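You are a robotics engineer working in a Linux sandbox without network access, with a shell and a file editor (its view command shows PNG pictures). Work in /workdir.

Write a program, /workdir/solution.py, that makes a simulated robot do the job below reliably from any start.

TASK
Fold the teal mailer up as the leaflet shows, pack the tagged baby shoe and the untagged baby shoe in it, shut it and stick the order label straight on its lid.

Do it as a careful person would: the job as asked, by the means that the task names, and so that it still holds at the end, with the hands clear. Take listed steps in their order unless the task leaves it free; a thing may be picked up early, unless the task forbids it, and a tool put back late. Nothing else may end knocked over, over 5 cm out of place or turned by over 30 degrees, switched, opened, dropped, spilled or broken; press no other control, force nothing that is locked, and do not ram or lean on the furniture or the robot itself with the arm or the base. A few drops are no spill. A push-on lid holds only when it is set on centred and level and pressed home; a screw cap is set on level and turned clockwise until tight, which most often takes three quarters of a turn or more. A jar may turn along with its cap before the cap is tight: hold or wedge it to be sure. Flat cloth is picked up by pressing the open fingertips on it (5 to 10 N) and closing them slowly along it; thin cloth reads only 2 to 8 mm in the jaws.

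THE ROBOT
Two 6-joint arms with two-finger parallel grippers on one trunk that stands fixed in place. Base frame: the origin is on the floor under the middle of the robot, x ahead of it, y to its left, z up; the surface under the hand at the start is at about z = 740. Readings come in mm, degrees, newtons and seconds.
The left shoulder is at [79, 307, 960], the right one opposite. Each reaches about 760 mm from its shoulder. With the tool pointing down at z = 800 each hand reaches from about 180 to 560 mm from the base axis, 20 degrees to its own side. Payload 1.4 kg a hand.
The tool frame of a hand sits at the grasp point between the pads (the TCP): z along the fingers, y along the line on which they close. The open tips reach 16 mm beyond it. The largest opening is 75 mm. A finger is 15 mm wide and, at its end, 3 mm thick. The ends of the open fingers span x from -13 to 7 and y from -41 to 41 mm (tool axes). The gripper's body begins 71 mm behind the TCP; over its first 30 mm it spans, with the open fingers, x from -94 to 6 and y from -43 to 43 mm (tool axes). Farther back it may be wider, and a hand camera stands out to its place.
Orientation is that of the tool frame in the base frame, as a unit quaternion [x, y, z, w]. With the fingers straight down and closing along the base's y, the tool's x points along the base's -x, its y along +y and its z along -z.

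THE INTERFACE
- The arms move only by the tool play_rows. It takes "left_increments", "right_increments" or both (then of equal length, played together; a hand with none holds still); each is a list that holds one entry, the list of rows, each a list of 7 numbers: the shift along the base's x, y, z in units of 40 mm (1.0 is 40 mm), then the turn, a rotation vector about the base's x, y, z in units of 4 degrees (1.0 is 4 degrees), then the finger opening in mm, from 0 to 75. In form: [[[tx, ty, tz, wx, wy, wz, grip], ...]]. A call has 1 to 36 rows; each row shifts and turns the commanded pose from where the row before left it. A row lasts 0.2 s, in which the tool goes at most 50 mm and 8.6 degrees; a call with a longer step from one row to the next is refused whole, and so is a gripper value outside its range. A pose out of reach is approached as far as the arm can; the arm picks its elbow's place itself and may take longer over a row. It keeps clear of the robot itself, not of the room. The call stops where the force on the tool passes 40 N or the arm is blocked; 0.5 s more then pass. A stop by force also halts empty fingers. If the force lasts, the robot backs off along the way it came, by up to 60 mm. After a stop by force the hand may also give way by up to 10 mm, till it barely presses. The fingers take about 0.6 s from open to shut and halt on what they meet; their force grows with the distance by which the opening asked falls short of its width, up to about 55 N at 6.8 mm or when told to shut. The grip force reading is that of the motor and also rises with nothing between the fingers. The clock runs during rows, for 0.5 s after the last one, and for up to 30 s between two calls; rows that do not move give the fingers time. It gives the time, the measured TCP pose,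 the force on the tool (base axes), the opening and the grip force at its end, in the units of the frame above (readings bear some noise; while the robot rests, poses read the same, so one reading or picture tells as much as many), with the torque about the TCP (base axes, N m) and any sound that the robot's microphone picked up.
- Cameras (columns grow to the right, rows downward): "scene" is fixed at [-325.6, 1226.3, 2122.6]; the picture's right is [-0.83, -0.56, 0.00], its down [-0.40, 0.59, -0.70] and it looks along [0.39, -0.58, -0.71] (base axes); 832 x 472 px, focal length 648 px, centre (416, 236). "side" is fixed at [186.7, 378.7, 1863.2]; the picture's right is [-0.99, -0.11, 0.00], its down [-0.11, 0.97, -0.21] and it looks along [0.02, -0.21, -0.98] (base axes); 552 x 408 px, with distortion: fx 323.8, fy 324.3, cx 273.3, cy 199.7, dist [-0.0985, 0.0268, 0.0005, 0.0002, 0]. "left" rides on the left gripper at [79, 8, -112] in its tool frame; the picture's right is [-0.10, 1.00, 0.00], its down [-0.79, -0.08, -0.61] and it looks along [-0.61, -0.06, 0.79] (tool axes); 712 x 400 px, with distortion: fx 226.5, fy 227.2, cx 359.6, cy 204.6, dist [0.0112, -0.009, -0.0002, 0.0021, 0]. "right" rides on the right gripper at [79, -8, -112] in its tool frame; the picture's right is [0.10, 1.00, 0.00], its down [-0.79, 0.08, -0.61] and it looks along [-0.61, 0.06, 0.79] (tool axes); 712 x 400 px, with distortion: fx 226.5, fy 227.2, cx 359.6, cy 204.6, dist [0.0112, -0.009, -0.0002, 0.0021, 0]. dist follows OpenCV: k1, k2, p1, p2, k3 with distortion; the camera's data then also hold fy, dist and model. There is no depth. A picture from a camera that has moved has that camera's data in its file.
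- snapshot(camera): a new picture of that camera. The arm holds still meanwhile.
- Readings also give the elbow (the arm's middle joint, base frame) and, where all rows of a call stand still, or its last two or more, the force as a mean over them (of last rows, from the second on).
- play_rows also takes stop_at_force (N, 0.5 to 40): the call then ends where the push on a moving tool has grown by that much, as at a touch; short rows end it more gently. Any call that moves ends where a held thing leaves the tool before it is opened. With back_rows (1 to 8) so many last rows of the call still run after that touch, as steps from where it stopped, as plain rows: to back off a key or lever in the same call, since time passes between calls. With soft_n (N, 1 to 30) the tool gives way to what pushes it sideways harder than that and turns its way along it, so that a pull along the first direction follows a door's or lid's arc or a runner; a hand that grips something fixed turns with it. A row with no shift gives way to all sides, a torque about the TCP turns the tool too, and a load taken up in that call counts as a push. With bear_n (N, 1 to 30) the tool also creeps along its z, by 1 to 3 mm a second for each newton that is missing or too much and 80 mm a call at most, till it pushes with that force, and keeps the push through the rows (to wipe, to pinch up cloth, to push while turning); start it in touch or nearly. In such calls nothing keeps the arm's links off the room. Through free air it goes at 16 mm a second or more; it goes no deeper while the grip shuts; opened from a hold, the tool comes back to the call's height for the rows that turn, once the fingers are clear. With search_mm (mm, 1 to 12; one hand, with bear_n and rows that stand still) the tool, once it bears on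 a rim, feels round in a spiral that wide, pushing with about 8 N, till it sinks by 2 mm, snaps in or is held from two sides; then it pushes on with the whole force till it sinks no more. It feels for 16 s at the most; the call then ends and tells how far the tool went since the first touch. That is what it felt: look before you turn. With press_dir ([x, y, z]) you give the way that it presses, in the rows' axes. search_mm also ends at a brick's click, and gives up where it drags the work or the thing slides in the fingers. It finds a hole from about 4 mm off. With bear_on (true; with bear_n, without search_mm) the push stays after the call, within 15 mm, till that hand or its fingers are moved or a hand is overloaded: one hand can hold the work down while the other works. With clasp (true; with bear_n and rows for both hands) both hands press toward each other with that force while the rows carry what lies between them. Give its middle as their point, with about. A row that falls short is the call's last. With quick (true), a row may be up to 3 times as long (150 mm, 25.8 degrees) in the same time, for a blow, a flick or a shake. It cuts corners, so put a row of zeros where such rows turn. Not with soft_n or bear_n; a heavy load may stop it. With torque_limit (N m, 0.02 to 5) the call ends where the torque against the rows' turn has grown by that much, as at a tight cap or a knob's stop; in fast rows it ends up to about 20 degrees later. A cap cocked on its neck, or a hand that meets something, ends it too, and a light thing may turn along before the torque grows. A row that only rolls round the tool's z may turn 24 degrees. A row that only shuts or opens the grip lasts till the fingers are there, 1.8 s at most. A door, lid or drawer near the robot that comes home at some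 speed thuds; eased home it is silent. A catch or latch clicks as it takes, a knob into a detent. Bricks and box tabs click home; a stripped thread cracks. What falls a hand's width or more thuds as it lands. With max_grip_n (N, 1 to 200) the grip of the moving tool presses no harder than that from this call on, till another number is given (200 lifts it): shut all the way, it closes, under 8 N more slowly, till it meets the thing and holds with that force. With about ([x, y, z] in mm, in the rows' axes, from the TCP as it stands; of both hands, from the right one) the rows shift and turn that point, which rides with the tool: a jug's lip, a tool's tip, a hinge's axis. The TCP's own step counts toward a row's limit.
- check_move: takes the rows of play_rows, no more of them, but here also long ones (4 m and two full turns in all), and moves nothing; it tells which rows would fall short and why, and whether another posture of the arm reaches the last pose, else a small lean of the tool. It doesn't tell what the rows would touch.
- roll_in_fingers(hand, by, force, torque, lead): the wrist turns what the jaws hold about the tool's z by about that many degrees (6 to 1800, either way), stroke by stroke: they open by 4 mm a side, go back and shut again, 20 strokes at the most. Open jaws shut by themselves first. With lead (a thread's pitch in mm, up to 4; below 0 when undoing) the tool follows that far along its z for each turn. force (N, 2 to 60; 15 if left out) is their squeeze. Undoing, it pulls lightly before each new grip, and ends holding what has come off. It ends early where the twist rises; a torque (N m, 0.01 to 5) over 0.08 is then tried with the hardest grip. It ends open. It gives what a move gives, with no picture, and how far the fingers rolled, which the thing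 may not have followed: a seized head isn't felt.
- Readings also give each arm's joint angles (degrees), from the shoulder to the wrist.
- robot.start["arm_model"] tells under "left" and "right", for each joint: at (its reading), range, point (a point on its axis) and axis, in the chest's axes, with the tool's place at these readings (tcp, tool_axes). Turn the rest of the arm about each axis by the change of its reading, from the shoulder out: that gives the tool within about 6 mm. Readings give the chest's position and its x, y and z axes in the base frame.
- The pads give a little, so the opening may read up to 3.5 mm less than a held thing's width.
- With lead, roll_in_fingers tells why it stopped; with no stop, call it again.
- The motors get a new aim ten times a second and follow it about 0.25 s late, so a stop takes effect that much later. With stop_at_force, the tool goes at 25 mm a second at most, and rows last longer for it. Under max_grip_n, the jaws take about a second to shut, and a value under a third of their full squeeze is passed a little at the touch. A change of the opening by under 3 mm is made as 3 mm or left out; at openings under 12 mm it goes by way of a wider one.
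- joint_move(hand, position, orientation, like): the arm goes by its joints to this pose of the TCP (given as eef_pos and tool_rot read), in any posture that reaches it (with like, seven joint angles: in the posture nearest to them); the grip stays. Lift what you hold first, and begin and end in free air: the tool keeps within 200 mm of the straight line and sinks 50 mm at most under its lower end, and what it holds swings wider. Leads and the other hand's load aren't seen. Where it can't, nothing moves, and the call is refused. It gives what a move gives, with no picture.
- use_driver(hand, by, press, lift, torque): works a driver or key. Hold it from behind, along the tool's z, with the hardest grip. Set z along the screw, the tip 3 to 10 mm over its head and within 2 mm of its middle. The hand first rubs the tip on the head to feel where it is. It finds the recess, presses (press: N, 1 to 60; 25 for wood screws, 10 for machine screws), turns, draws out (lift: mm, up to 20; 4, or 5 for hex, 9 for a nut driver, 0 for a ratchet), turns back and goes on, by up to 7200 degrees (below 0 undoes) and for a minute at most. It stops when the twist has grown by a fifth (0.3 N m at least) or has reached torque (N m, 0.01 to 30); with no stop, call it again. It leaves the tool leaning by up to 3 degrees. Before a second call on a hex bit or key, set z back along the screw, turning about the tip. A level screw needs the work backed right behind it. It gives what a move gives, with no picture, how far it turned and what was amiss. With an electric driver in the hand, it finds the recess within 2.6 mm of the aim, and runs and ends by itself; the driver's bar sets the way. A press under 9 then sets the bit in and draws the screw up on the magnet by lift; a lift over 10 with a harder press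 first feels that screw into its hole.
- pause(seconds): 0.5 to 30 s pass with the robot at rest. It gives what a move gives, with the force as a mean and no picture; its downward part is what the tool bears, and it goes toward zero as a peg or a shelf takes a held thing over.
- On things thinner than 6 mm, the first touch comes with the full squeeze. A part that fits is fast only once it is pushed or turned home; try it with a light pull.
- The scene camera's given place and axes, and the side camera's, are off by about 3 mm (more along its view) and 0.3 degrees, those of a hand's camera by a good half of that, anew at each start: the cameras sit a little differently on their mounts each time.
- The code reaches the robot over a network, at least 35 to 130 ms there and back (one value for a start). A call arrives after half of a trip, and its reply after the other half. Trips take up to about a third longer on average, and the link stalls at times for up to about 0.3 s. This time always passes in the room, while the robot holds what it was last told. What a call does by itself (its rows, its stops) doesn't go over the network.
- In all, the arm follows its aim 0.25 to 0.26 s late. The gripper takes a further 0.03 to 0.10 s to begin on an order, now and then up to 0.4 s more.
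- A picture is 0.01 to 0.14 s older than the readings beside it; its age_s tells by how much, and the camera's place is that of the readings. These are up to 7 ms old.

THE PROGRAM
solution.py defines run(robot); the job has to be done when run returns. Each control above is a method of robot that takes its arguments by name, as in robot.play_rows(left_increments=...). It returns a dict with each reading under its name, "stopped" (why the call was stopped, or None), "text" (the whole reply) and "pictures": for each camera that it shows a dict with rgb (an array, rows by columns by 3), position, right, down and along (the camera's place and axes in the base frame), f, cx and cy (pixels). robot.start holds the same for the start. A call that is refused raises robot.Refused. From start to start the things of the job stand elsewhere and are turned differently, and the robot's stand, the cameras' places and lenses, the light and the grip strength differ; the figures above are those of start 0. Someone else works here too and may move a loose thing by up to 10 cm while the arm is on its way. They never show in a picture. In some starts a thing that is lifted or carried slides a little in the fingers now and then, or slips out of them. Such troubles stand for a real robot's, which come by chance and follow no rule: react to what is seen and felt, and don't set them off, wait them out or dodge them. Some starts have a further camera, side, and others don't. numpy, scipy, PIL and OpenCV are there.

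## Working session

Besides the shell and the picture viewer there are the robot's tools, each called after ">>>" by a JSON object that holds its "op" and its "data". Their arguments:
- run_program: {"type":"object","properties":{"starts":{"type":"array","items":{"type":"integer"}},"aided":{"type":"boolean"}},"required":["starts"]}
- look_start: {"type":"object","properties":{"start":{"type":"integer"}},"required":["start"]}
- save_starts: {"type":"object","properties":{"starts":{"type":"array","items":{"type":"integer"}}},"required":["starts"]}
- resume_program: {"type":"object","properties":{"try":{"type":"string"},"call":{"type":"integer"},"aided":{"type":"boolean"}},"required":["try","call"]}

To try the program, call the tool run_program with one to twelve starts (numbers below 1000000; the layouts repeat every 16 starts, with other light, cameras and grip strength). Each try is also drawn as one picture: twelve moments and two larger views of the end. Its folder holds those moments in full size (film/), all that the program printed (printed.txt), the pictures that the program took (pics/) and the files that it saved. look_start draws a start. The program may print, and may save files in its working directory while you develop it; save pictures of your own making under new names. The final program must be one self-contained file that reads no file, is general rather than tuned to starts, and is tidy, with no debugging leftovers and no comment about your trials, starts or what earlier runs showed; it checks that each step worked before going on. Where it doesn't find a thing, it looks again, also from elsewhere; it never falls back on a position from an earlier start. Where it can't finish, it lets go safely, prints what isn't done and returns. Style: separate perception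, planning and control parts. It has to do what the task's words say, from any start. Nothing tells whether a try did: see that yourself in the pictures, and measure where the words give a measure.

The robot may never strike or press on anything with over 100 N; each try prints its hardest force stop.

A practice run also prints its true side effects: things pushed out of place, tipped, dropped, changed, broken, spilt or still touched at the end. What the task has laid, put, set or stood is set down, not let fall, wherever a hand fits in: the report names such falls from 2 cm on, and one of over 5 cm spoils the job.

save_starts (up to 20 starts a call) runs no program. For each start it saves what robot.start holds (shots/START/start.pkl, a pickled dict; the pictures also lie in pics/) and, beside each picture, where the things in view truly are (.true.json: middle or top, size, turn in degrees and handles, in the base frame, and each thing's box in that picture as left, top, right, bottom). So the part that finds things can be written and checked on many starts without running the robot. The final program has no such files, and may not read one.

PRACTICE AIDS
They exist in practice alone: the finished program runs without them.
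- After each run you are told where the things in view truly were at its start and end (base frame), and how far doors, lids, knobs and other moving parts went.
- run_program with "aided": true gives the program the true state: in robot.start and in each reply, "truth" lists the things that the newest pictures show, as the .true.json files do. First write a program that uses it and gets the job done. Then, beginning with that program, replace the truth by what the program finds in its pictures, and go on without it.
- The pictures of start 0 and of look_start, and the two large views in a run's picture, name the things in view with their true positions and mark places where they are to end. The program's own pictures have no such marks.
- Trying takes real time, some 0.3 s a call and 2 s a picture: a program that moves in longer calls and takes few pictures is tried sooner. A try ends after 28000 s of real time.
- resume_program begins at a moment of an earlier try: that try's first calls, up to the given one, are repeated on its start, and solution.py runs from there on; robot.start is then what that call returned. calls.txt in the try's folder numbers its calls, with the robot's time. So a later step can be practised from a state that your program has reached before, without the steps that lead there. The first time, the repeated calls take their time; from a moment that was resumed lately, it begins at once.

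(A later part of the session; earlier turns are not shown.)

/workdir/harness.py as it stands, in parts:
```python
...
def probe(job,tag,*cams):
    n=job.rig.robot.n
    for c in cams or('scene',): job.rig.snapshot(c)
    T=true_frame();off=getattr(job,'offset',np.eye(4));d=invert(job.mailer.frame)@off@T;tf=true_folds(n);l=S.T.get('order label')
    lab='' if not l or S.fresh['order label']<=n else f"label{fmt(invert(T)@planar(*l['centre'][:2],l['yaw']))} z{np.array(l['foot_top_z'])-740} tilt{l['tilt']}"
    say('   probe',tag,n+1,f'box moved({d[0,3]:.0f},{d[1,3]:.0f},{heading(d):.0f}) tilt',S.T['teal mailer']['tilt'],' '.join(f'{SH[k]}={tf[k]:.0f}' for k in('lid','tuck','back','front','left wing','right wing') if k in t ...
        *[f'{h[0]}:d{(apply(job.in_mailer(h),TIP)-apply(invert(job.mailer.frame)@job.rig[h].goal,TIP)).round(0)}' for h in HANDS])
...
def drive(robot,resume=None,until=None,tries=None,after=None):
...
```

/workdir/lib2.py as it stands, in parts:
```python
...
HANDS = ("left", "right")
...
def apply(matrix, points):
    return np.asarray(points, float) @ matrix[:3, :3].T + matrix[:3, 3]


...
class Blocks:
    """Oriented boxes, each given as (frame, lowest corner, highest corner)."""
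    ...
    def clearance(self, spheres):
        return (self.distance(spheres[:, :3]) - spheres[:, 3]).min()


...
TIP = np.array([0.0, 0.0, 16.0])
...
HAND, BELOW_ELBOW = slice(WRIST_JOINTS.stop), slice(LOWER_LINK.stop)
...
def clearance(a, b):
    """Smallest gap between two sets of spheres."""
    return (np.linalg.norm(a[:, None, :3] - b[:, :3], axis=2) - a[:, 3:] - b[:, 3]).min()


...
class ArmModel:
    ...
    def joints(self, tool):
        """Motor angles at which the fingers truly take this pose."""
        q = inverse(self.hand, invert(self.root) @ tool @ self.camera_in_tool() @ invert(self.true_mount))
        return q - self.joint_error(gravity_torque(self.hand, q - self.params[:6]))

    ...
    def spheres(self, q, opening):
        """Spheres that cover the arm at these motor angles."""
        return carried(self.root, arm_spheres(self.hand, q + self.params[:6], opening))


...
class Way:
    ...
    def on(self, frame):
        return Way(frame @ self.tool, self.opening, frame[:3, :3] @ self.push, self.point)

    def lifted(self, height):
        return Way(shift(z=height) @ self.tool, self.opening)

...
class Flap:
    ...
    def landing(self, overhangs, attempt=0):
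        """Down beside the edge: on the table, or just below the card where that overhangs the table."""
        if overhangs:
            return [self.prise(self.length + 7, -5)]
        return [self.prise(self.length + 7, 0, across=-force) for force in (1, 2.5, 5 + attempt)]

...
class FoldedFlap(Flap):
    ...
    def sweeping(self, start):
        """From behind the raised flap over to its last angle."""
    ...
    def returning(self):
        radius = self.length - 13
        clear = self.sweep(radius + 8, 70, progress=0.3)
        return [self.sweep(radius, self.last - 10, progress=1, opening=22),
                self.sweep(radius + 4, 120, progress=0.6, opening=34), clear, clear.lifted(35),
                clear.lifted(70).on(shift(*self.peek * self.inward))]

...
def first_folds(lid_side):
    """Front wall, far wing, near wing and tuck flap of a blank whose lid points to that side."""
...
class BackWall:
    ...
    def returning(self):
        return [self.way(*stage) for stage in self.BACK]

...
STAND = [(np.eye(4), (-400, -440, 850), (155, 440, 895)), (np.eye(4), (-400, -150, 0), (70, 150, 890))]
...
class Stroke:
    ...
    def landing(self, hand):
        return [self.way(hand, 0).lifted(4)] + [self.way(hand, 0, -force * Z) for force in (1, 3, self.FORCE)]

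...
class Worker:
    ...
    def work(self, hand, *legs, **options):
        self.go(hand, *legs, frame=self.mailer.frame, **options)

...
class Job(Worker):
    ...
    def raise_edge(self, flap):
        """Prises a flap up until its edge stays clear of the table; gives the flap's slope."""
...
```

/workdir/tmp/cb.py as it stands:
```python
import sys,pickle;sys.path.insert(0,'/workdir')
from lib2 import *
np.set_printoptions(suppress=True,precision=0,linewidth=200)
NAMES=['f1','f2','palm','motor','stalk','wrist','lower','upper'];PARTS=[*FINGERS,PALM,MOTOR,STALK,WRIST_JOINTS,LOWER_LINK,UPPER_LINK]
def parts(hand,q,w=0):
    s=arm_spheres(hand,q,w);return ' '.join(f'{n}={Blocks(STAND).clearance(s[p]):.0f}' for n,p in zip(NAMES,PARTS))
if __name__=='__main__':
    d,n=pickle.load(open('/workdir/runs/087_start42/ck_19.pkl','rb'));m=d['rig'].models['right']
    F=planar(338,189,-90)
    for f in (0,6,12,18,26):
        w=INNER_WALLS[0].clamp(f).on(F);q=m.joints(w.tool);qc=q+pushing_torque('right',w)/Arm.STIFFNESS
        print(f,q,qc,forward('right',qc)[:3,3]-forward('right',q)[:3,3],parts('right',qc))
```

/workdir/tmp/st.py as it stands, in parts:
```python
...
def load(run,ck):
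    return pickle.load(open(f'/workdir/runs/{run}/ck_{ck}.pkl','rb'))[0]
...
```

```bash
cd /workdir && awk '$1>=218 && $1<=252' runs/087_start44/trace.txt | cut -c1-250; grep -n "second lid wing" -A8 runs/087_start3[2-7]/log.txt runs/087_start4[0-25]/log.txt | grep -E "look|room" | grep -E "Lw=|Rw=" | cut -c1-140; grep -h "room:\|stances" runs/087*/log.txt | cut -c1-70
```

```text
219 t435 fold_flap:2487/raise_edge:2468/approach:2270/travel:2244 L goal[-142.  190.   62.] d[ 0.4 -0.4  0.6] f[1. 1. 0.] w0.0 | R(idle) goal[ -9. 157.   2.] d[-3.8  0.3 -1.1] f[-1. -3. 13.] w0.0
221 t437 fold_flap:2487/raise_edge:2472 R goal[-10. 155.   2.] d[-8.   1.8 -1. ] f[ 2.  2. 10.] w0.0
222 t439 fold_flap:2487/raise_edge:2474 L goal[-130.  190.   -2.] d[ 1.8  0.8 -1.2] f[-7. -1.  1.] w0.0 | R(idle) goal[-10. 155.   2.] d[-8.7  1.1 -1.2] f[ 2.  1. 10.] w0.0
223 t445 fold_flap:2487/raise_edge:2477 L goal[-142.  190.   62.] d[ 0.3  1.3 -0.3] f[2. 1. 0.] w0.0 | R(idle) goal[-10. 155.   2.] d[-9.2  0.8 -1.1] f[ 2.  1. 10.] w0.0
224 t446 fold_flap:2487/raise_edge:2478 R goal[-10. 155.   2.] d[-7.9 -0.2 -1.5] f[-1. -0. 11.] w0.0
227 t456 fold_flap:2489 L goal[-73. 190. 117.] d[1.  0.5 0.3] f[-1.  1. -2.] w40.3 | R(idle) goal[-12. 156.   2.] d[-7.8 -0.4 -1.3] f[-1.  1. 11.] w0.0
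229 t458 let_go:2641/let_go:2290 L goal[-72. 187. 118.] d[1.  1.  0.6] f[-0.  0. -1.] w54.4 | R(idle) goal[-10. 154.   2.] d[-7.8 -0.5 -1.3] f[-1.  1. 10.] w0.0
230 t462 let_go:2641/let_go:2292/rest:2251/travel:2244 L goal[-94. 348. 195.] d[ 0.   0.5 -0.8] f[-1. -0.  0.] w75.0 | R(idle) goal[-10. 154.   2.] d[-7.8 -0.6 -1.3] f[-2.  1. 11.] w0.0
231 t464 let_go:2641/let_go:2290 R goal[-17. 152.  -1.] d[-3.6  7.5 11. ] f[1. 2. 3.] w13.9
232 t470 let_go:2641/let_go:2292/rest:2251/travel:2244 R goal[ -35. -410.  195.] d[-1.2  1.2  1.3] f[ 1. -0.  0.] w75.0
233 t474 fold_flap:2487/raise_edge:2468/approach:2270/travel:2244 L goal[-142.  190.   62.] d[0.1 1.5 0.1] f[1. 0. 1.] w0.0
234 t479 fold_flap:2487/raise_edge:2468/approach:2273/travel:2244 R goal[-10. 155.  47.] d[-1.9 -0.9 -0.1] f[-1. -1. -0.] w0.0
237 t483 fold_flap:2487/raise_edge:2468/approach:2277/bear_down:2281 R goal[-10. 155.   2.] d[-1.3 -1.2 -0.9] f[-0. -2. 14.] w0.0
239 t491 fold_flap:2489 L goal[-73. 190. 117.] d[ 0.  -0.  -0.1] f[-1. -0. -1.] w39.9 | R(idle) goal[-12. 155.   2.] d[-1.2 -1.2 -1. ] f[-0. -2. 13.] w0.0
241 t493 let_go:2641/let_go:2290 L goal[-73. 189. 117.] d[-0.1  0.5 -0.1] f[-0. -0. -0.] w53.8 | R(idle) goal[-11. 155.   2.] d[-1.1 -1.2 -1. ] f[-0. -3. 13.] w0.0
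242 t498 let_go:2641/let_go:2292/rest:2251/travel:2244 L goal[-94. 347. 195.] d[ 0.1  1.9 -1.4] f[-1. -1. -1.] w74.8 | R(idle) goal[-11. 155.   2.] d[-1.  -1.3 -0.9] f[-2. -2. 13.] w0.0
243 t499 let_go:2641/let_go:2290 R goal[-13. 153.  -0.] d[ 2.   7.4 10.7] f[1. 1. 2.] w13.9
244 t505 let_go:2641/let_go:2292/rest:2251/travel:2244 R goal[ -36. -411.  195.] d[-3.8 -0.6  2.3] f[-0.  1.  0.] w75.0
245 t509 fold_flap:2487/raise_edge:2468/approach:2270/travel:2244 L goal[-142.  190.   62.] d[ 0.5  1.2 -1.1] f[ 1.  1. -0.] w0.0
246 t514 fold_flap:2487/raise_edge:2468/approach:2273/travel:2244 R goal[-10. 155.  47.] d[-3.8  0.6 -0.6] f[-1. -1.  0.] w0.0
249 t518 fold_flap:2487/raise_edge:2468/approach:2277/bear_down:2281 R goal[-10. 155.   2.] d[-3.2 -1.7 -0.6] f[ 0. -1. 12.] w0.0
251 t526 fold_flap:2489 L goal[-73. 190. 117.] d[1.5 1.  0.3] f[ 0.  2. -1.] w39.9 | R(idle) goal[-14. 156.   2.] d[-3.  -1.9 -0.7] f[ 0. -2. 13.] w0.0
runs/087_start32/log.txt-25-  look 137 l (358,30,-1) mv 1/0 err(3,-0,0) tilt 0 Lw=0/0 [n112 ov0.99]  0.4s
runs/087_start32/log.txt-26-  look 142 l (357,28,-2) mv 2/1 err(1,-2,0) tilt 0 Lw=2/1 [n108 ov0.99]  0.6s
runs/087_start32/log.txt-27-  look 147 l (359,29,-2) mv 2/0 err(2,-0,0) tilt 0 Lw=12/12 [n121 ov0.99]  0.3s
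runs/087_start32/log.txt-28-  look 150 l (359,30,-2) mv 1/0 err(3,0,0) tilt 0 Lw=91/92 [n164 ov0.89]  0.3s
runs/087_start33/log.txt-37-  look 179 l (371,10,-4) mv 1/0 err(1,-0,0) tilt 0 Lw=0/0 [n124 ov0.99]  0.4s
runs/087_start33/log.txt-38-  look 184 l (374,7,-5) mv 5/1 err(0,-1,1) tilt 0 Lw=8/9 [n117 ov0.99]  0.5s
runs/087_start33/log.txt-39-  look 187 l (374,6,-6) mv 0/0 err(0,-1,1) tilt 0 Lw=91/92 [n157 ov0.89]  0.4s
runs/087_start34/log.txt-27-  look 153 l (377,9,0) mv 1/0 err(-0,-2,-0) tilt 0 Lw=1/0 Rw=84/95 [n129 ov0.96]  0.4s
runs/087_start34/log.txt-30-  look 168 lr (377,9,0) mv 1/0 err(0,-1,0) tilt 0 Lw=0/0 Rw=84/95 [n187 ov0.98]  0.6s
runs/087_start34/log.txt-31-  look 171 l (378,10,0) mv 1/0 err(1,-0,0) tilt 0 Rw=84/95 [n129 ov0.96]  0.2s
runs/087_start34/log.txt-32-  look 176 l (380,10,0) mv 2/0 err(1,0,0) tilt 0 Lw=13/12 Rw=84/95 [n129 ov0.96]  0.3s
runs/087_start34/log.txt-33-  look 179 l (378,9,-0) mv 1/0 err(0,-0,-0) tilt 0 Lw=92/92 Rw=84/95 [n143 ov0.78]  0.6s
runs/087_start34/log.txt-35-  look 181 l (378,10,-0) mv 1/0 err(0,1,-0) tilt 0 T=-2/0 Rw=85/95 [n150 ov0.93]  0.3s
runs/087_start34/log.txt-36-  look 186 l (378,10,0) mv 0/0 err(0,0,-0) tilt 0 T=11/11 Rw=86/95 [n152 ov0.93]  0.3s
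runs/087_start34/log.txt-37-  look 189 l (380,10,0) mv 2/0 err(2,-1,-0) tilt 0 T=88/88 Rw=87/95 [n122 ov0.94]  0.5s
runs/087_start35/log.txt-27-  look 158 l (383,12,-1) mv 1/0 err(-0,0,0) tilt 0 Lw=9/0 [n100 ov0.97]  0.4s
runs/087_start35/log.txt-28-  look 161 l (382,11,-1) mv 1/0 err(-1,-0,-0) tilt 0 Lw=6/0 [n123 ov0.90]  0.4s
runs/087_start35/log.txt-30-  look 168 lr (383,11,-1) mv 1/0 err(-0,0,-0) tilt 0 Lw=6/0 [n176 ov0.98]  0.7s
runs/087_start35/log.txt-31-  look 171 l (382,12,-1) mv 1/0 err(-1,1,-0) tilt 0 Lw=6/0 [n101 ov0.97]  0.2s
runs/087_start35/log.txt-32-  look 176 l (383,12,-0) mv 1/0 err(0,0,0) tilt 0 Lw=21/15 [n107 ov0.97]  0.4s
runs/087_start35/log.txt-33-  look 179 l (383,13,-1) mv 1/0 err(-0,1,-0) tilt 0 Lw=92/92 [n148 ov0.88]  0.3s
runs/087_start36/log.txt-25-  look 125 l (375,3,1) mv 1/0 err(-1,-1,0) tilt 0 Lw=1/0 [n132 ov0.96]  0.3s
runs/087_start36/log.txt-26-  look 130 l (375,3,1) mv 1/0 err(-0,-1,-0) tilt 0 Lw=2/1 [n121 ov0.95]  0.4s
runs/087_start36/log.txt-27-  look 135 l (376,3,0) mv 1/0 err(0,-1,-0) tilt 0 Lw=12/11 [n134 ov0.95]  0.4s
runs/087_start36/log.txt-28-  look 138 l (375,4,0) mv 2/0 err(-1,-0,-0) tilt 0 Lw=93/92 [n184 ov0.86]  0.4s
runs/087_start37/log.txt-27-  look 134 r (362,169,-178) mv 1/0 err(-2,1,-0) tilt 0 Rw=-0/0 [n103 ov0.99]  0.4s
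runs/087_start37/log.txt-28-  look 139 r (361,169,-178) mv 1/0 err(-1,1,0) tilt 0 Rw=18/16 [n107 ov0.99]  0.3s
runs/087_start37/log.txt-29-  look 142 r (361,169,-178) mv 1/0 err(-1,0,0) tilt 0 Rw=93/93 [n140 ov0.91]  0.3s
runs/087_start40/log.txt-27-  look 157 l (409,-4,-1) mv 6/1 err(4,-2,0) tilt 0 Lw=-0/0 [n98 ov0.98]  0.3s
runs/087_start40/log.txt-28-  look 162 l (409,-4,-1) mv 0/0 err(4,-1,0) tilt 0 Lw=15/18 [n97 ov0.98]  0.4s
runs/087_start40/log.txt-29-  look 165 l (407,-3,-1) mv 1/0 err(3,-1,-0) tilt 0 Lw=91/92 [n143 ov0.90]  0.5s
runs/087_start41/log.txt-29-  look 142 l (369,5,-2) mv 0/0 err(1,-1,0) tilt 0 Lw=2/0 [n137 ov0.98]  0.3s
runs/087_start41/log.txt-30-  look 147 l (370,5,-2) mv 1/0 err(1,-2,-0) tilt 0 Lw=13/12 [n125 ov0.98]  0.3s
runs/087_start41/log.txt-31-  look 150 l (370,4,-3) mv 1/0 err(-1,-3,-0) tilt 0 Lw=92/92 [n177 ov0.86]  0.5s
runs/087_start42/log.txt-33-  look 186 l (359,94,2) mv 0/0 err(-0,0,0) tilt 0 Lw=3/0 [n142 ov0.96]  0.5s
runs/087_start42/log.txt-34-  look 191 l (367,88,-3) mv 10/4 err(-0,1,1) tilt 0 Lw=3/0 [n135 ov0.95]  0.6s
runs/087_start42/log.txt-35-  look 196 l (371,81,-10) mv 8/7 err(-0,1,1) tilt 0 Lw=2/0 [n138 ov0.95]  0.6s
runs/087_start42/log.txt-36-  look 201 l (371,76,-15) mv 5/5 err(-1,1,1) tilt 0 Lw=4/0 [n135 ov0.96]  0.6s
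runs/087_start42/log.txt-37-  look 206 l (373,71,-19) mv 5/5 err(0,2,0) tilt 0 Lw=3/1 [n136 ov0.97]  0.6s
runs/087_start42/log.txt-42-  look 221 lr (362,84,2) mv 1/0 err(2,1,0) tilt 0 Lw=4/1 [n193 ov0.98]  0.7s
runs/087_start42/log.txt-44-  look 229 l (370,79,-1) mv 10/3 err(2,0,-0) tilt 0 Lw=7/7 [n120 ov0.95]  0.6s
runs/087_start42/log.txt-45-  look 234 l (371,74,-5) mv 5/3 err(0,-1,-0) tilt 0 Lw=14/12 [n131 ov0.95]  0.5s
runs/087_start42/log.txt-46-  look 237 l (372,75,-5) mv 1/0 err(-0,0,-0) tilt 0 Lw=92/92 [n188 ov0.81]  0.4s
runs/087_start45/log.txt-33-  look 181 l (343,65,-8) mv 1/0 err(1,-1,0) tilt 0 Lw=-0/0 [n129 ov0.98]  0.4s
runs/087_start45/log.txt-34-  look 186 l (347,62,-11) mv 5/3 err(1,0,1) tilt 0 Lw=8/7 [n133 ov0.97]  0.6s
runs/087_start45/log.txt-35-  look 191 l (349,59,-13) mv 4/2 err(1,0,0) tilt 0 Lw=13/12 [n131 ov0.98]  0.6s
runs/087_start45/log.txt-36-  look 194 l (350,57,-13) mv 2/0 err(2,-1,0) tilt 0 Lw=92/92 [n167 ov0.88]  0.5s
  room: front 192.0 leaflet 690.0 label (263,-203,-98) shoes (364,552,
  stances (360,30,0)=1 left None
  stances (360,30,0)=1 (460,55,-88)=0 (475,-155,-97)=11 (420,100,-90)=
  stances (360,30,0)=1 (460,55,-88)=0 (475,-155,-97)=11 (420,100,-90)=
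  room: front 236.0 leaflet 718.0 label (540,-236,-15) shoes (508,504,
  stances (370,20,-7)=7 left None
  stances (370,20,-7)=7 (365,0,-93)=9 left None
  stances (370,20,-7)=7 (365,0,-93)=9 (420,15,-68)=15 left ('left', -8
  room: front 200.0 leaflet 654.0 label (473,-315,-97) shoes (324,360,
  stances (380,0,2)=0 left None
  stances (380,0,2)=0 (360,0,-90)=15 left None
  stances (380,0,2)=0 (360,0,-90)=15 (395,0,-90)=0 left ('left', 0, 1)
  room: front 284.0 leaflet 778.0 label (535,-437,-56) shoes (428,252,
  stances (380,0,0)=0 left None
  stances (380,0,0)=0 (370,15,-83)=8 left None
  stances (380,0,0)=0 (370,15,-83)=8 (440,-10,-68)=13 left ('left', 0,
  room: front 136.0 leaflet 614.0 label (282,-413,-64) shoes (324,384,
  stances (365,0,0)=0 left None
  stances (365,0,0)=0 (370,0,-90)=2 left None
  stances (365,0,0)=0 (370,0,-90)=2 (385,0,-78)=4 left ('left', 32, -1
  room: front 284.0 leaflet 670.0 label (547,-225,-81) shoes (400,432,
  stances (360,175,-180)=1 right None
  stances (360,175,-180)=1 (375,0,-92)=4 right None
  stances (360,175,-180)=1 (375,0,-92)=4 (395,0,-90)=0 right ('left', 
  room: front 332.0 leaflet 830.0 label (480,-318,-90) shoes (452,328,
  stances (405,-10,0)=0 left None
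  stances (405,-10,0)=0 (405,-30,-90)=9 (405,45,-90)=0 (405,20,-90)=0 
  stances (405,-10,0)=0 (405,-30,-90)=9 (405,45,-90)=0 (405,20,-90)=0 
  room: front 144.0 leaflet 630.0 label (273,-272,-53) shoes (472,500,
  stances (380,0,0)=0 left None
  stances (380,0,0)=0 (380,65,-85)=1 (380,-25,-71)=31 (380,75,-90)=0 (
  stances (380,0,0)=0 (380,65,-85)=1 (380,-25,-71)=31 (380,75,-90)=0 (
  room: front 144.0 leaflet 630.0 label (460,-160,-27) shoes (236,444,
  stances (360,90,2)=37 left None
  stances (360,90,2)=37 (375,185,-75)=7 (320,80,-83)=148 (380,235,-85)
  room: front 288.0 leaflet 770.0 label (506,-201,-91) shoes (512,592,
  stances (360,15,0)=0 left None
  room: front 192.0 leaflet 678.0 label (420,-177,-68) shoes (412,480,
  stances (340,55,-5)=10 left None
  stances (340,55,-5)=10 (380,140,-81)=2 (305,45,-90)=50 (380,185,-90)
  room: front 152.0 leaflet 654.0 label (446,-404,-97) shoes (492,332,
  stances (380,20,-180)=0 right None
```

```bash
cd /workdir && ls runs/087_start44/ runs/087_start44/film | head -50; sed -n 225,229p runs/087_start44/calls.txt | cut -c1-600
```

```text
runs/087_start44/:
calls.txt
ck_0.pkl
ck_1.pkl
ck_2.pkl
ck_3.pkl
ck_4.pkl
ck_5.pkl
ck_6.pkl
ck_7.pkl
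ck_8.pkl
film
film.png
log.txt
pics
pics.pkl
printed.txt
solution.py
trace.txt

runs/087_start44/film:
00_0s.png
01_26s.png
02_54s.png
03_74s.png
04_106s.png
05_133s.png
06_178s.png
07_233s.png
08_303s.png
09_379s.png
10_479s.png
11_540s.png
225 445.9 s snapshot
226 454.1 s play_rows
227 456.1 s play_rows
228 456.1 s snapshot
229 457.9 s play_rows
```

```bash
cd /workdir && cat tmp/st.py && cat > tmp/w44.py <<'E'
import sys;sys.path.insert(0,'/workdir')
import pickle,glob
from lib2 import *
np.set_printoptions(suppress=True,precision=1,linewidth=200)
for run in ('087_start44','087_start35','087_start40','087_start32'):
    d,n=pickle.load(open(f'runs/{run}/ck_8.pkl','rb'))
    m=d['mailer'];rig=d['rig'];flap=first_folds(d['lid_side'])[2]
    print(run,[ (h,rig.models[h].finger_shift,rig.models[h].params[:6],rig.models[h].params[10:16]) for h in HANDS])
    hm=rig.models[flap.holder.hand];hs=hm.spheres(hm.joints(flap.holder.landing[-1].on(m.frame).tool),0)
    for w in flap.sweeping(14)[5:11]:
        mm=rig.models[flap.hand];q=mm.joints(w.on(m.frame).tool);s=mm.spheres(q,w.opening)
        D=np.linalg.norm(s[:,None,:3]-hs[:,:3],axis=2)-s[:,3:]-hs[:,3];i,j=np.unravel_index(D.argmin(),D.shape)
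        print('  ',apply(w.tool,TIP),w.opening,w.push,q,'gap',D.min().round(0),i,j,'stand',Blocks(STAND).clearance(s[BELOW_ELBOW]).round(0))
E
python3 tmp/w44.py
```

```text
import sys,pickle;sys.path.insert(0,'/workdir');sys.path.insert(0,'/workdir/tmp')
from lib2 import *
from cb import NAMES,PARTS
np.set_printoptions(suppress=True,precision=0,linewidth=200)
def load(run,ck):
    return pickle.load(open(f'/workdir/runs/{run}/ck_{ck}.pkl','rb'))[0]
def explain(d,move,F):
    models=d['rig'].models;room=d['room'];out=[]
    for hand,way in move.ways():
        m=models[hand];w=way.on(F);q=m.joints(w.tool);s=m.spheres(q,w.opening)
        fx=min((Blocks([b]).clearance(s[p]),n,i) for n,p in zip(NAMES[:-1],PARTS) for i,b in enumerate(room.fixtures()));st=min((Blocks(STAND).clearance(s[p]),n) for n,p in zip(NAMES[:-1],PARTS))
        c=strain(m,w,Blocks(room.fixtures()+STAND))
        if c>1: out.append(f'   {hand[0]} c={c:.0f} q={q} mg={joint_margin(q):.0f} fix={fx[0]:.0f}{fx[1]}{fx[2]} stand={st[0]:.0f}{st[1]} own={own_gap(s):.0f}')
    rim=Blocks(room.fixtures()+STAND).distance(apply(F,rim_of(d['mailer']))).min()
    print(f'({F[0,3]:.0f},{F[1,3]:.0f},{heading(F):.0f}) rim {rim:.0f}',*out,sep='\n')
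if __name__=='__main__':
    d=load('087_start42',12);print(d['room'].leaflet_foot,d['room'].outline[:,0].min())
    for F in planar(320,80,-83),planar(380,180,-85),planar(380,130,-60),planar(380,200,-110): explain(d,EARS[1],F)
087_start44 [('left', array([-1.2,  3. , -2.8]), array([-0. , -0.3,  0.3,  1.1,  1.9, -3.2]), array([-1.1,  2.1, -3.2, -0.3, -0.1, -0. ])), ('right', array([-1.8, -0.4, -1.1]), array([ 0. ,  0. ,  0.8, -1.8, -0.8, -0.7]), array([-1. , -0.7, -1.5, -0. , -0.1,  0. ]))]
   [-60.5 186.2  43.6] 40.0 [1.7 0.  0.2] [ 15.    4.1 146.   16.6  70.1 -75.4] gap 34.0 13 61 stand 88.0
   [-51.5 190.3  41.4] 40.0 [ 2.7  0.  -0.5] [ 13.6   6.2 144.2  16.6  69.8 -76.8] gap 31.0 14 61 stand 97.0
   [-42.2 190.3  34.3] 28.75 [ 2.7  0.  -1.9] [ 13.2   9.5 142.7  15.   69.7 -77.2] gap 26.0 14 61 stand 106.0
   [-34.7 190.3  22. ] 22.0 [ 2.   0.  -3.4] [ 13.   13.4 141.9  12.   69.6 -77.5] gap 19.0 15 61 stand 114.0
   [-29.8 190.3   6.6] 22.0 [ 0.4  0.  -4.5] [ 12.8  17.6 141.6   8.1  69.6 -77.7] gap 11.0 16 61 stand 118.0
   [-29.8 190.3   6.6] 22.0 [  1.2   0.  -13.5] [ 12.8  17.6 141.6   8.1  69.6 -77.7] gap 11.0 16 61 stand 118.0
087_start35 [('left', array([-3.3, -3.5, -0.3]), array([ 0. , -0.1, -0.5, -0.8, -0.6,  4.9]), array([-3.3, -2.6,  0.3,  0. , -0.1,  0. ])), ('right', array([-0.6,  0.4,  0.2]), array([-0. , -0. , -0.3,  1.7,  1.2, -5.2]), array([-0.3, -0.1,  1. , -0.1, -0.1, -0. ]))]
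   [-60.5 186.2  43.6] 40.0 [1.7 0.  0.2] [ 18.2   8.  142.1  16.6  74.3 -76.3] gap 36.0 13 61 stand 103.0
   [-51.5 190.3  41.4] 40.0 [ 2.7  0.  -0.5] [ 16.7   9.9 140.4  16.7  74.  -77.8] gap 33.0 14 61 stand 112.0
   [-42.2 190.3  34.3] 28.75 [ 2.7  0.  -1.9] [ 16.2  12.9 138.8  15.5  73.8 -78.4] gap 28.0 14 61 stand 121.0
   [-34.7 190.3  22. ] 22.0 [ 2.   0.  -3.4] [ 15.7  16.6 137.9  12.8  73.7 -78.8] gap 21.0 15 61 stand 129.0
   [-29.8 190.3   6.6] 22.0 [ 0.4  0.  -4.5] [ 15.5  20.5 137.5   9.4  73.7 -79.1] gap 12.0 17 61 stand 133.0
   [-29.8 190.3   6.6] 22.0 [  1.2   0.  -13.5] [ 15.5  20.5 137.5   9.4  73.7 -79.1] gap 12.0 17 61 stand 133.0
087_start40 [('left', array([ 3.6,  0.8, -1.6]), array([ 0. ,  0.3,  0.1,  2.6, -0.2,  1.7]), array([ 3.6,  1.2, -3. ,  0.1, -0. , -0. ])), ('right', array([-2.1,  1.6,  0.7]), array([0. , 0.4, 0.2, 1.9, 0.2, 0.4]), array([-1.6,  1.1, -0.1, -0. , -0.2, -0. ]))]
   [-60.5 186.2  43.6] 40.0 [1.7 0.  0.2] [ 20.6  12.3 136.3  13.5  74.  -71.7] gap 34.0 13 61 stand 126.0
   [-51.5 190.3  41.4] 40.0 [ 2.7  0.  -0.5] [ 19.2  14.1 134.6  13.8  73.6 -73.1] gap 31.0 13 61 stand 135.0
   [-42.2 190.3  34.3] 28.75 [ 2.7  0.  -1.9] [ 18.6  16.9 132.9  12.8  73.5 -73.7] gap 26.0 14 61 stand 145.0
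   [-34.7 190.3  22. ] 22.0 [ 2.   0.  -3.4] [ 18.2  20.4 131.9  10.5  73.4 -74.1] gap 19.0 15 61 stand 152.0
   [-29.8 190.3   6.6] 22.0 [ 0.4  0.  -4.5] [ 17.9  24.  131.5   7.3  73.3 -74.4] gap 10.0 16 61 stand 156.0
   [-29.8 190.3   6.6] 22.0 [  1.2   0.  -13.5] [ 17.9  24.  131.5   7.3  73.3 -74.4] gap 10.0 16 61 stand 156.0
087_start32 [('left', array([ 1.6, -2. ,  0.4]), array([-0. ,  0.3,  0.2, -2.4,  0.1, -3.3]), array([ 0.8, -1.1, -1.9,  0.1,  0. ,  0. ])), ('right', array([ 3.2,  1.7, -1. ]), array([-0. ,  0.1, -0.5, -0.1, -0.6, -2.7]), array([ 3.6,  1.2, -1.6, -0.1,  0. , -0. ]))]
   [-60.5 186.2  43.6] 40.0 [1.7 0.  0.2] [ 15.6   3.3 147.9  17.6  72.4 -71.4] gap 34.0 13 61 stand 78.0
   [-51.5 190.3  41.4] 40.0 [ 2.7  0.  -0.5] [ 14.    5.4 146.2  17.6  72.1 -73. ] gap 31.0 14 61 stand 87.0
   [-42.2 190.3  34.3] 28.75 [ 2.7  0.  -1.9] [ 13.5   8.7 144.7  16.   72.  -73.5] gap 26.0 14 61 stand 97.0
   [-34.7 190.3  22. ] 22.0 [ 2.   0.  -3.4] [ 13.1  12.8 143.9  12.8  71.9 -73.9] gap 19.0 15 61 stand 104.0
   [-29.8 190.3   6.6] 22.0 [ 0.4  0.  -4.5] [ 12.9  17.2 143.6   8.8  71.9 -74.1] gap 11.0 17 61 stand 109.0
   [-29.8 190.3   6.6] 22.0 [  1.2   0.  -13.5] [ 12.9  17.2 143.6   8.8  71.9 -74.1] gap 11.0 17 61 stand 109.0
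```

```bash
cd /workdir && cat > solution.py <<'E'
import sys;sys.path.insert(0,'/workdir')
import harness
from harness import *
def after(job):
    flap=first_folds(job.lid_side)[2]
    start=min(job.raise_edge(flap),80)
    behind=flap.behind(start)[0]
    ws=flap.sweeping(start)
    job.work(flap.hand,(120,behind.lifted(40)),(70,behind),(45,*ws[:6]))
    probe(job,'85','scene')
    for i,w in enumerate(ws[6:11]):
        job.work(flap.hand,(45,w))
        probe(job,f's{i}','scene','left','right')
    job.work(flap.hand,(100,*flap.returning()))
    probe(job,'end','scene','left')
def run(robot): harness.drive(robot,resume=('087_start44',8),until=8,after=after)
E
python3 -c "import solution"
```

```text
(no output)
```

>>> {"op": "resume_program", "data": {"try": "087_start44", "call": 218, "aided": true}}

```text
start 44: the program ran to its end; ended at 460 s after 33 calls; force stops 1, the hardest at 40 N; side effects: mailer lid is still touched; picture: runs/089_start44/film.png
truly, at the start (base frame, mm): teal mailer middle [453.0, 329.0, 741.0], turned -120.0 degrees; tagged baby shoe middle [649.0, 421.0, 761.0], turned 93.0 degrees; teal mailer inside top [457.0, 327.0, 742.0], turned -120.0 degrees; untagged baby shoe middle [517.0, 589.0, 761.0], turned -30.0 degrees; order label middle [503.0, -207.0, 815.0], turned -91.0 degrees; teal mailer right inner wall middle [364.0, 176.0, 741.0], turned to 0.0 degrees (shut 90.0, open 0.0); teal mailer front wall middle [375.0, 374.0, 741.0], turned to 0.0 degrees (shut 90.0, open 0.0); teal mailer right wall top middle [380.0, 202.0, 741.0], turned to 0.0 degrees (shut 90.0, open 0.0); teal mailer right front ear middle [320.0, 278.0, 741.0], turned to -0.0 degrees (shut 90.0, open 0.0); teal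 mailer left front ear middle [432.0, 470.0, 741.0], turned to -0.0 degrees (shut 90.0, open 0.0); teal mailer right outer wall middle [395.0, 229.0, 741.0], turned to 0.0 degrees (shut 90.0, open 0.0); teal mailer right back ear middle [475.0, 188.0, 741.0], turned to 0.0 degrees (shut 90.0, open 0.0); teal mailer left outer wall middle [511.0, 428.0, 741.0], turned to 0.0 degrees (shut 90.0, open 0.0); teal mailer left wall top middle [527.0, 455.0, 741.0], turned to 0.0 degrees (shut 90.0, open 0.0); teal mailer left inner wall middle [542.0, 482.0, 741.0], turned to 0.0 degrees (shut 90.0, open 0.0); teal mailer right lid wing middle [562.0, 151.0, 741.0], turned to 0.0 degrees (shut 90.0, open 0.0)
truly, at the end (base frame, mm): teal mailer middle [357.0, 22.0, 741.0], turned -5.0 degrees; tagged baby shoe middle [382.0, 616.0, 761.0], turned 70.0 degrees; teal mailer inside top [357.0, 26.0, 742.0], turned -5.0 degrees; untagged baby shoe middle [517.0, 589.0, 761.0], turned -30.0 degrees; order label middle [503.0, -207.0, 815.0], turned -91.0 degrees; teal mailer lid middle [372.0, 202.0, 741.0], turned to 0.1 degrees (shut 90.0, open 0.0); teal mailer back wall middle [365.0, 113.0, 741.0], turned to -0.1 degrees (shut 90.0, open 0.0); teal mailer left lid wing middle [297.0, 211.0, 763.0], turned to 95.9 degrees (shut 90.0, open 0.0); teal mailer right lid wing middle [448.0, 198.0, 763.0], turned to 94.8 degrees (shut 90.0, open 0.0); teal mailer left back ear middle [254.0, 120.0, 741.0], turned to 0.1 degrees (shut 90.0, open 0.0); teal mailer tuck flap middle [379.0, 289.0, 741.0], turned to 0.2 degrees (shut 90.0, open 0.0); teal mailer right back ear middle [475.0, 102.0, 741.0], turned to 0.2 degrees (shut 90.0, open 0.0); teal mailer left outer wall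 middle [242.0, 32.0, 741.0], turned to -0.4 degrees (shut 90.0, open 0.0); teal mailer right outer wall middle [472.0, 12.0, 741.0], turned to 0.0 degrees (shut 90.0, open 0.0); teal mailer left wall top middle [211.0, 34.0, 741.0], turned to -0.1 degrees (shut 90.0, open 0.0); teal mailer right wall top middle [503.0, 10.0, 741.0], turned to -0.2 degrees (shut 90.0, open 0.0)
truly, parts that move: teal mailer right inner wall turns from 90 (shut) to 0 (open) degrees: 0 at the start, 0 to 0.4 on the way, 0.2 at the end; teal mailer front wall turns from 90 (shut) to 0 (open) degrees: 0 at the start, 0 to 72.2 on the way, 72.2 at the end; teal mailer right wall top turns from 90 (shut) to 0 (open) degrees: 0 at the start, -0.3 to 1 on the way, -0.2 at the end; teal mailer right front ear turns from 90 (shut) to 0 (open) degrees: -0 at the start, -1.8 to 0.1 on the way, -1.8 at the end; teal mailer left front ear turns from 90 (shut) to 0 (open) degrees: -0 at the start, -1.8 to 0.1 on the way, -1.8 at the end; teal mailer right outer wall turns from 90 (shut) to 0 (open) degrees: 0 at the start, 0 to 0 on the way, 0 at the end; teal mailer right back ear turns from 90 (shut) to 0 (open) degrees: 0 at the start, 0 to 0.3 on the way, 0.2 at the end; teal mailer left outer wall turns from 90 (shut) to 0 (open) degrees: 0 at the start, -0.4 to 0 on the way, -0.4 at the end
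```

```bash
cd /workdir; cat runs/089_start44/log.txt | cut -c1-250; cat runs/089_start44/trace.txt | cut -c1-220; cat tmp/v.py; ls runs/089_start44/pics | tail -30
```

```text
  look 220 l (360,24,-3) mv 4/1 err(3,-3,-0) tilt 0 Lw=-3/0 [n99 ov0.99]  0.4s
  look 225 l (359,24,-4) mv 0/0 err(3,-2,0) tilt 0 Lw=17/18 [n102 ov0.99]  0.4s
   probe 85 227 box moved(-3,2,-0) tilt 0 lid=0 T=0 B=-0 Lw=94 Rw=95 label(165,-215,-86) z[74. 76.] tilt0 l:d[ 4. -2.  1.] r:d[-6.  0. -1.]
   probe s0 229 box moved(-3,2,-0) tilt 0 lid=0 T=0 B=-0 Lw=118 Rw=95 label(165,-215,-86) z[74. 76.] tilt0 l:d[12. -2.  4.] r:d[-6.  0. -1.]
   probe s1 233 box moved(-3,2,-0) tilt 0 lid=0 T=0 B=-0 Lw=140 Rw=95 label(165,-215,-86) z[74. 76.] tilt0 l:d[15. -3.  4.] r:d[-6.  0. -1.]
   probe s2 237 box moved(-3,2,-0) tilt 0 lid=0 T=0 B=-0 Lw=158 Rw=95 label(165,-215,-86) z[74. 76.] tilt0 l:d[15. -3.  3.] r:d[-6. -0. -1.]
   probe s3 241 box moved(-3,2,-0) tilt 0 lid=0 T=0 B=-0 Lw=172 Rw=95 label(165,-215,-86) z[74. 76.] tilt0 l:d[ 6. -0.  5.] r:d[-6. -0. -1.]
   probe s4 245 box moved(-3,2,-0) tilt 0 lid=0 T=0 B=-0 Lw=172 Rw=95 label(165,-215,-86) z[74. 76.] tilt0 l:d[ 6. -0.  4.] r:d[-6. -0. -1.]
   probe end 249 box moved(-3,2,-0) tilt 0 lid=0 T=0 B=-0 Lw=96 Rw=95 label(165,-215,-86) z[74. 76.] tilt0 l:d[0. 1. 1.] r:d[-6. -0. -1.]
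TRUE tagged b(-27,594,75)z21 untagged(110,579,-25)z21 order la(165,-215,-86)z75 lid=0 B=-0 Rw=95 Lw=96 Lbe=0 T=0 Rbe=0 Lo=-0 Ro=0 Lt=-0 Rt=-0 Li=-0
END call 251 t=460 cpu=2
219 t435 raise_edge:2468/approach:2270/travel:2244 L goal[-142.  190.   62.] d[-1.3 -0.2  0.9] f[ 2.  0. -0.] w0.0 | R(idle) goal[ -9. 157.   2.] d[-4.   0.3 -1.1] f[-1. -3. 13.] w0.0
221 t436 raise_edge:2472 R goal[-10. 155.   2.] d[-7.   1.8 -0.9] f[2. 2. 8.] w0.0
222 t439 raise_edge:2474 L goal[-130.  190.   -2.] d[ 0.9 -0.  -1.7] f[-6. -0.  0.] w0.0 | R(idle) goal[-10. 155.   2.] d[-7.7  2.2 -1.1] f[1. 4. 9.] w0.0
223 t444 raise_edge:2477 L goal[-142.  190.   62.] d[ 0.   1.3 -0.6] f[ 2.  1. -1.] w0.0 | R(idle) goal[-10. 155.   2.] d[-7.8  2.1 -1. ] f[3. 2. 9.] w0.0
224 t445 raise_edge:2478 R goal[-10. 155.   2.] d[-6.1  0.2 -1.4] f[-0.  1. 12.] w0.0
226 t450  L goal[-61. 186.  44.] d[ 3.6 -1.6  0.5] f[-3. -0.  0.] w40.3 | R(idle) goal[-11. 155.   2.] d[-6.1  0.1 -1.3] f[ 0.  2. 10.] w0.0
228 t452  L goal[-52. 190.  41.] d[11.8 -2.4  3.9] f[-2. -0.  2.] w40.3 | R(idle) goal[-11. 155.   2.] d[-6.1  0.1 -1.3] f[-1.  2. 10.] w0.0
232 t453  L goal[-42. 190.  34.] d[15.  -2.6  3.5] f[-2. -1.  0.] w29.0 | R(idle) goal[-11. 155.   2.] d[-6.1  0.1 -1.3] f[ 0.  2. 11.] w0.0
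236 t454  L goal[-35. 190.  22.] d[14.9 -2.9  3. ] f[-2. -0.  1.] w22.1 | R(idle) goal[-11. 155.   2.] d[-6.1 -0.  -1.3] f[-0.  2. 11.] w0.0
240 t456  L goal[-30. 190.   7.] d[ 6.5 -0.4  4.6] f[-3.  0. 11.] w22.1 | R(idle) goal[-11. 155.   2.] d[-6.1 -0.1 -1.3] f[-0.  2. 10.] w0.0
244 t457  L goal[-30. 190.   7.] d[ 6.1 -0.3  3.9] f[-3.  0. 16.] w21.8 | R(idle) goal[-11. 155.   2.] d[-6.  -0.1 -1.4] f[ 0.  2. 10.] w0.0
248 t460  L goal[-73. 190. 117.] d[0.4 1.4 0.8] f[-0. -0. -1.] w39.9 | R(idle) goal[-11. 155.   2.] d[-6.1 -0.3 -1.3] f[ 1.  2. 10.] w0.0
import sys;sys.path[:0]=['/workdir']
from off import *
def view(items,cols=2,scale=1,model=True,crop=None):
    ims=[]
    for run,ns in items:
        M=metas(run)
        for m in M:
            if m['n'] in ns:
                p=pic(m);im=draw(p,Mailer(*m['mailer']) if model and m['mailer'] else None)
                if m['camera']!='scene': im=im[::-1,::-1].copy()
                cv2.putText(im,f"{run} {m['n']} {m['camera']}",(5,15),0,.5,(255,0,0),1);ims.append(im)
    sheet(ims,cols,scale=scale)
if __name__=='__main__':
    a=sys.argv[1:];model='-n' not in a;a=[x for x in a if x!='-n']
    view([(x.split(':')[0],list(map(int,x.split(':')[1].split(',')))) for x in a],model=model)
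271_scene.json
271_scene.png
272_left.json
272_left.png
273_right.json
273_right.png
275_scene.json
275_scene.png
276_left.json
276_left.png
277_right.json
277_right.png
279_scene.json
279_scene.png
280_left.json
280_left.png
281_right.json
281_right.png
283_scene.json
283_scene.png
284_left.json
284_left.png
285_right.json
285_right.png
287_scene.json
287_scene.png
288_left.json
288_left.png
289_scene.json
289_scene.png
```

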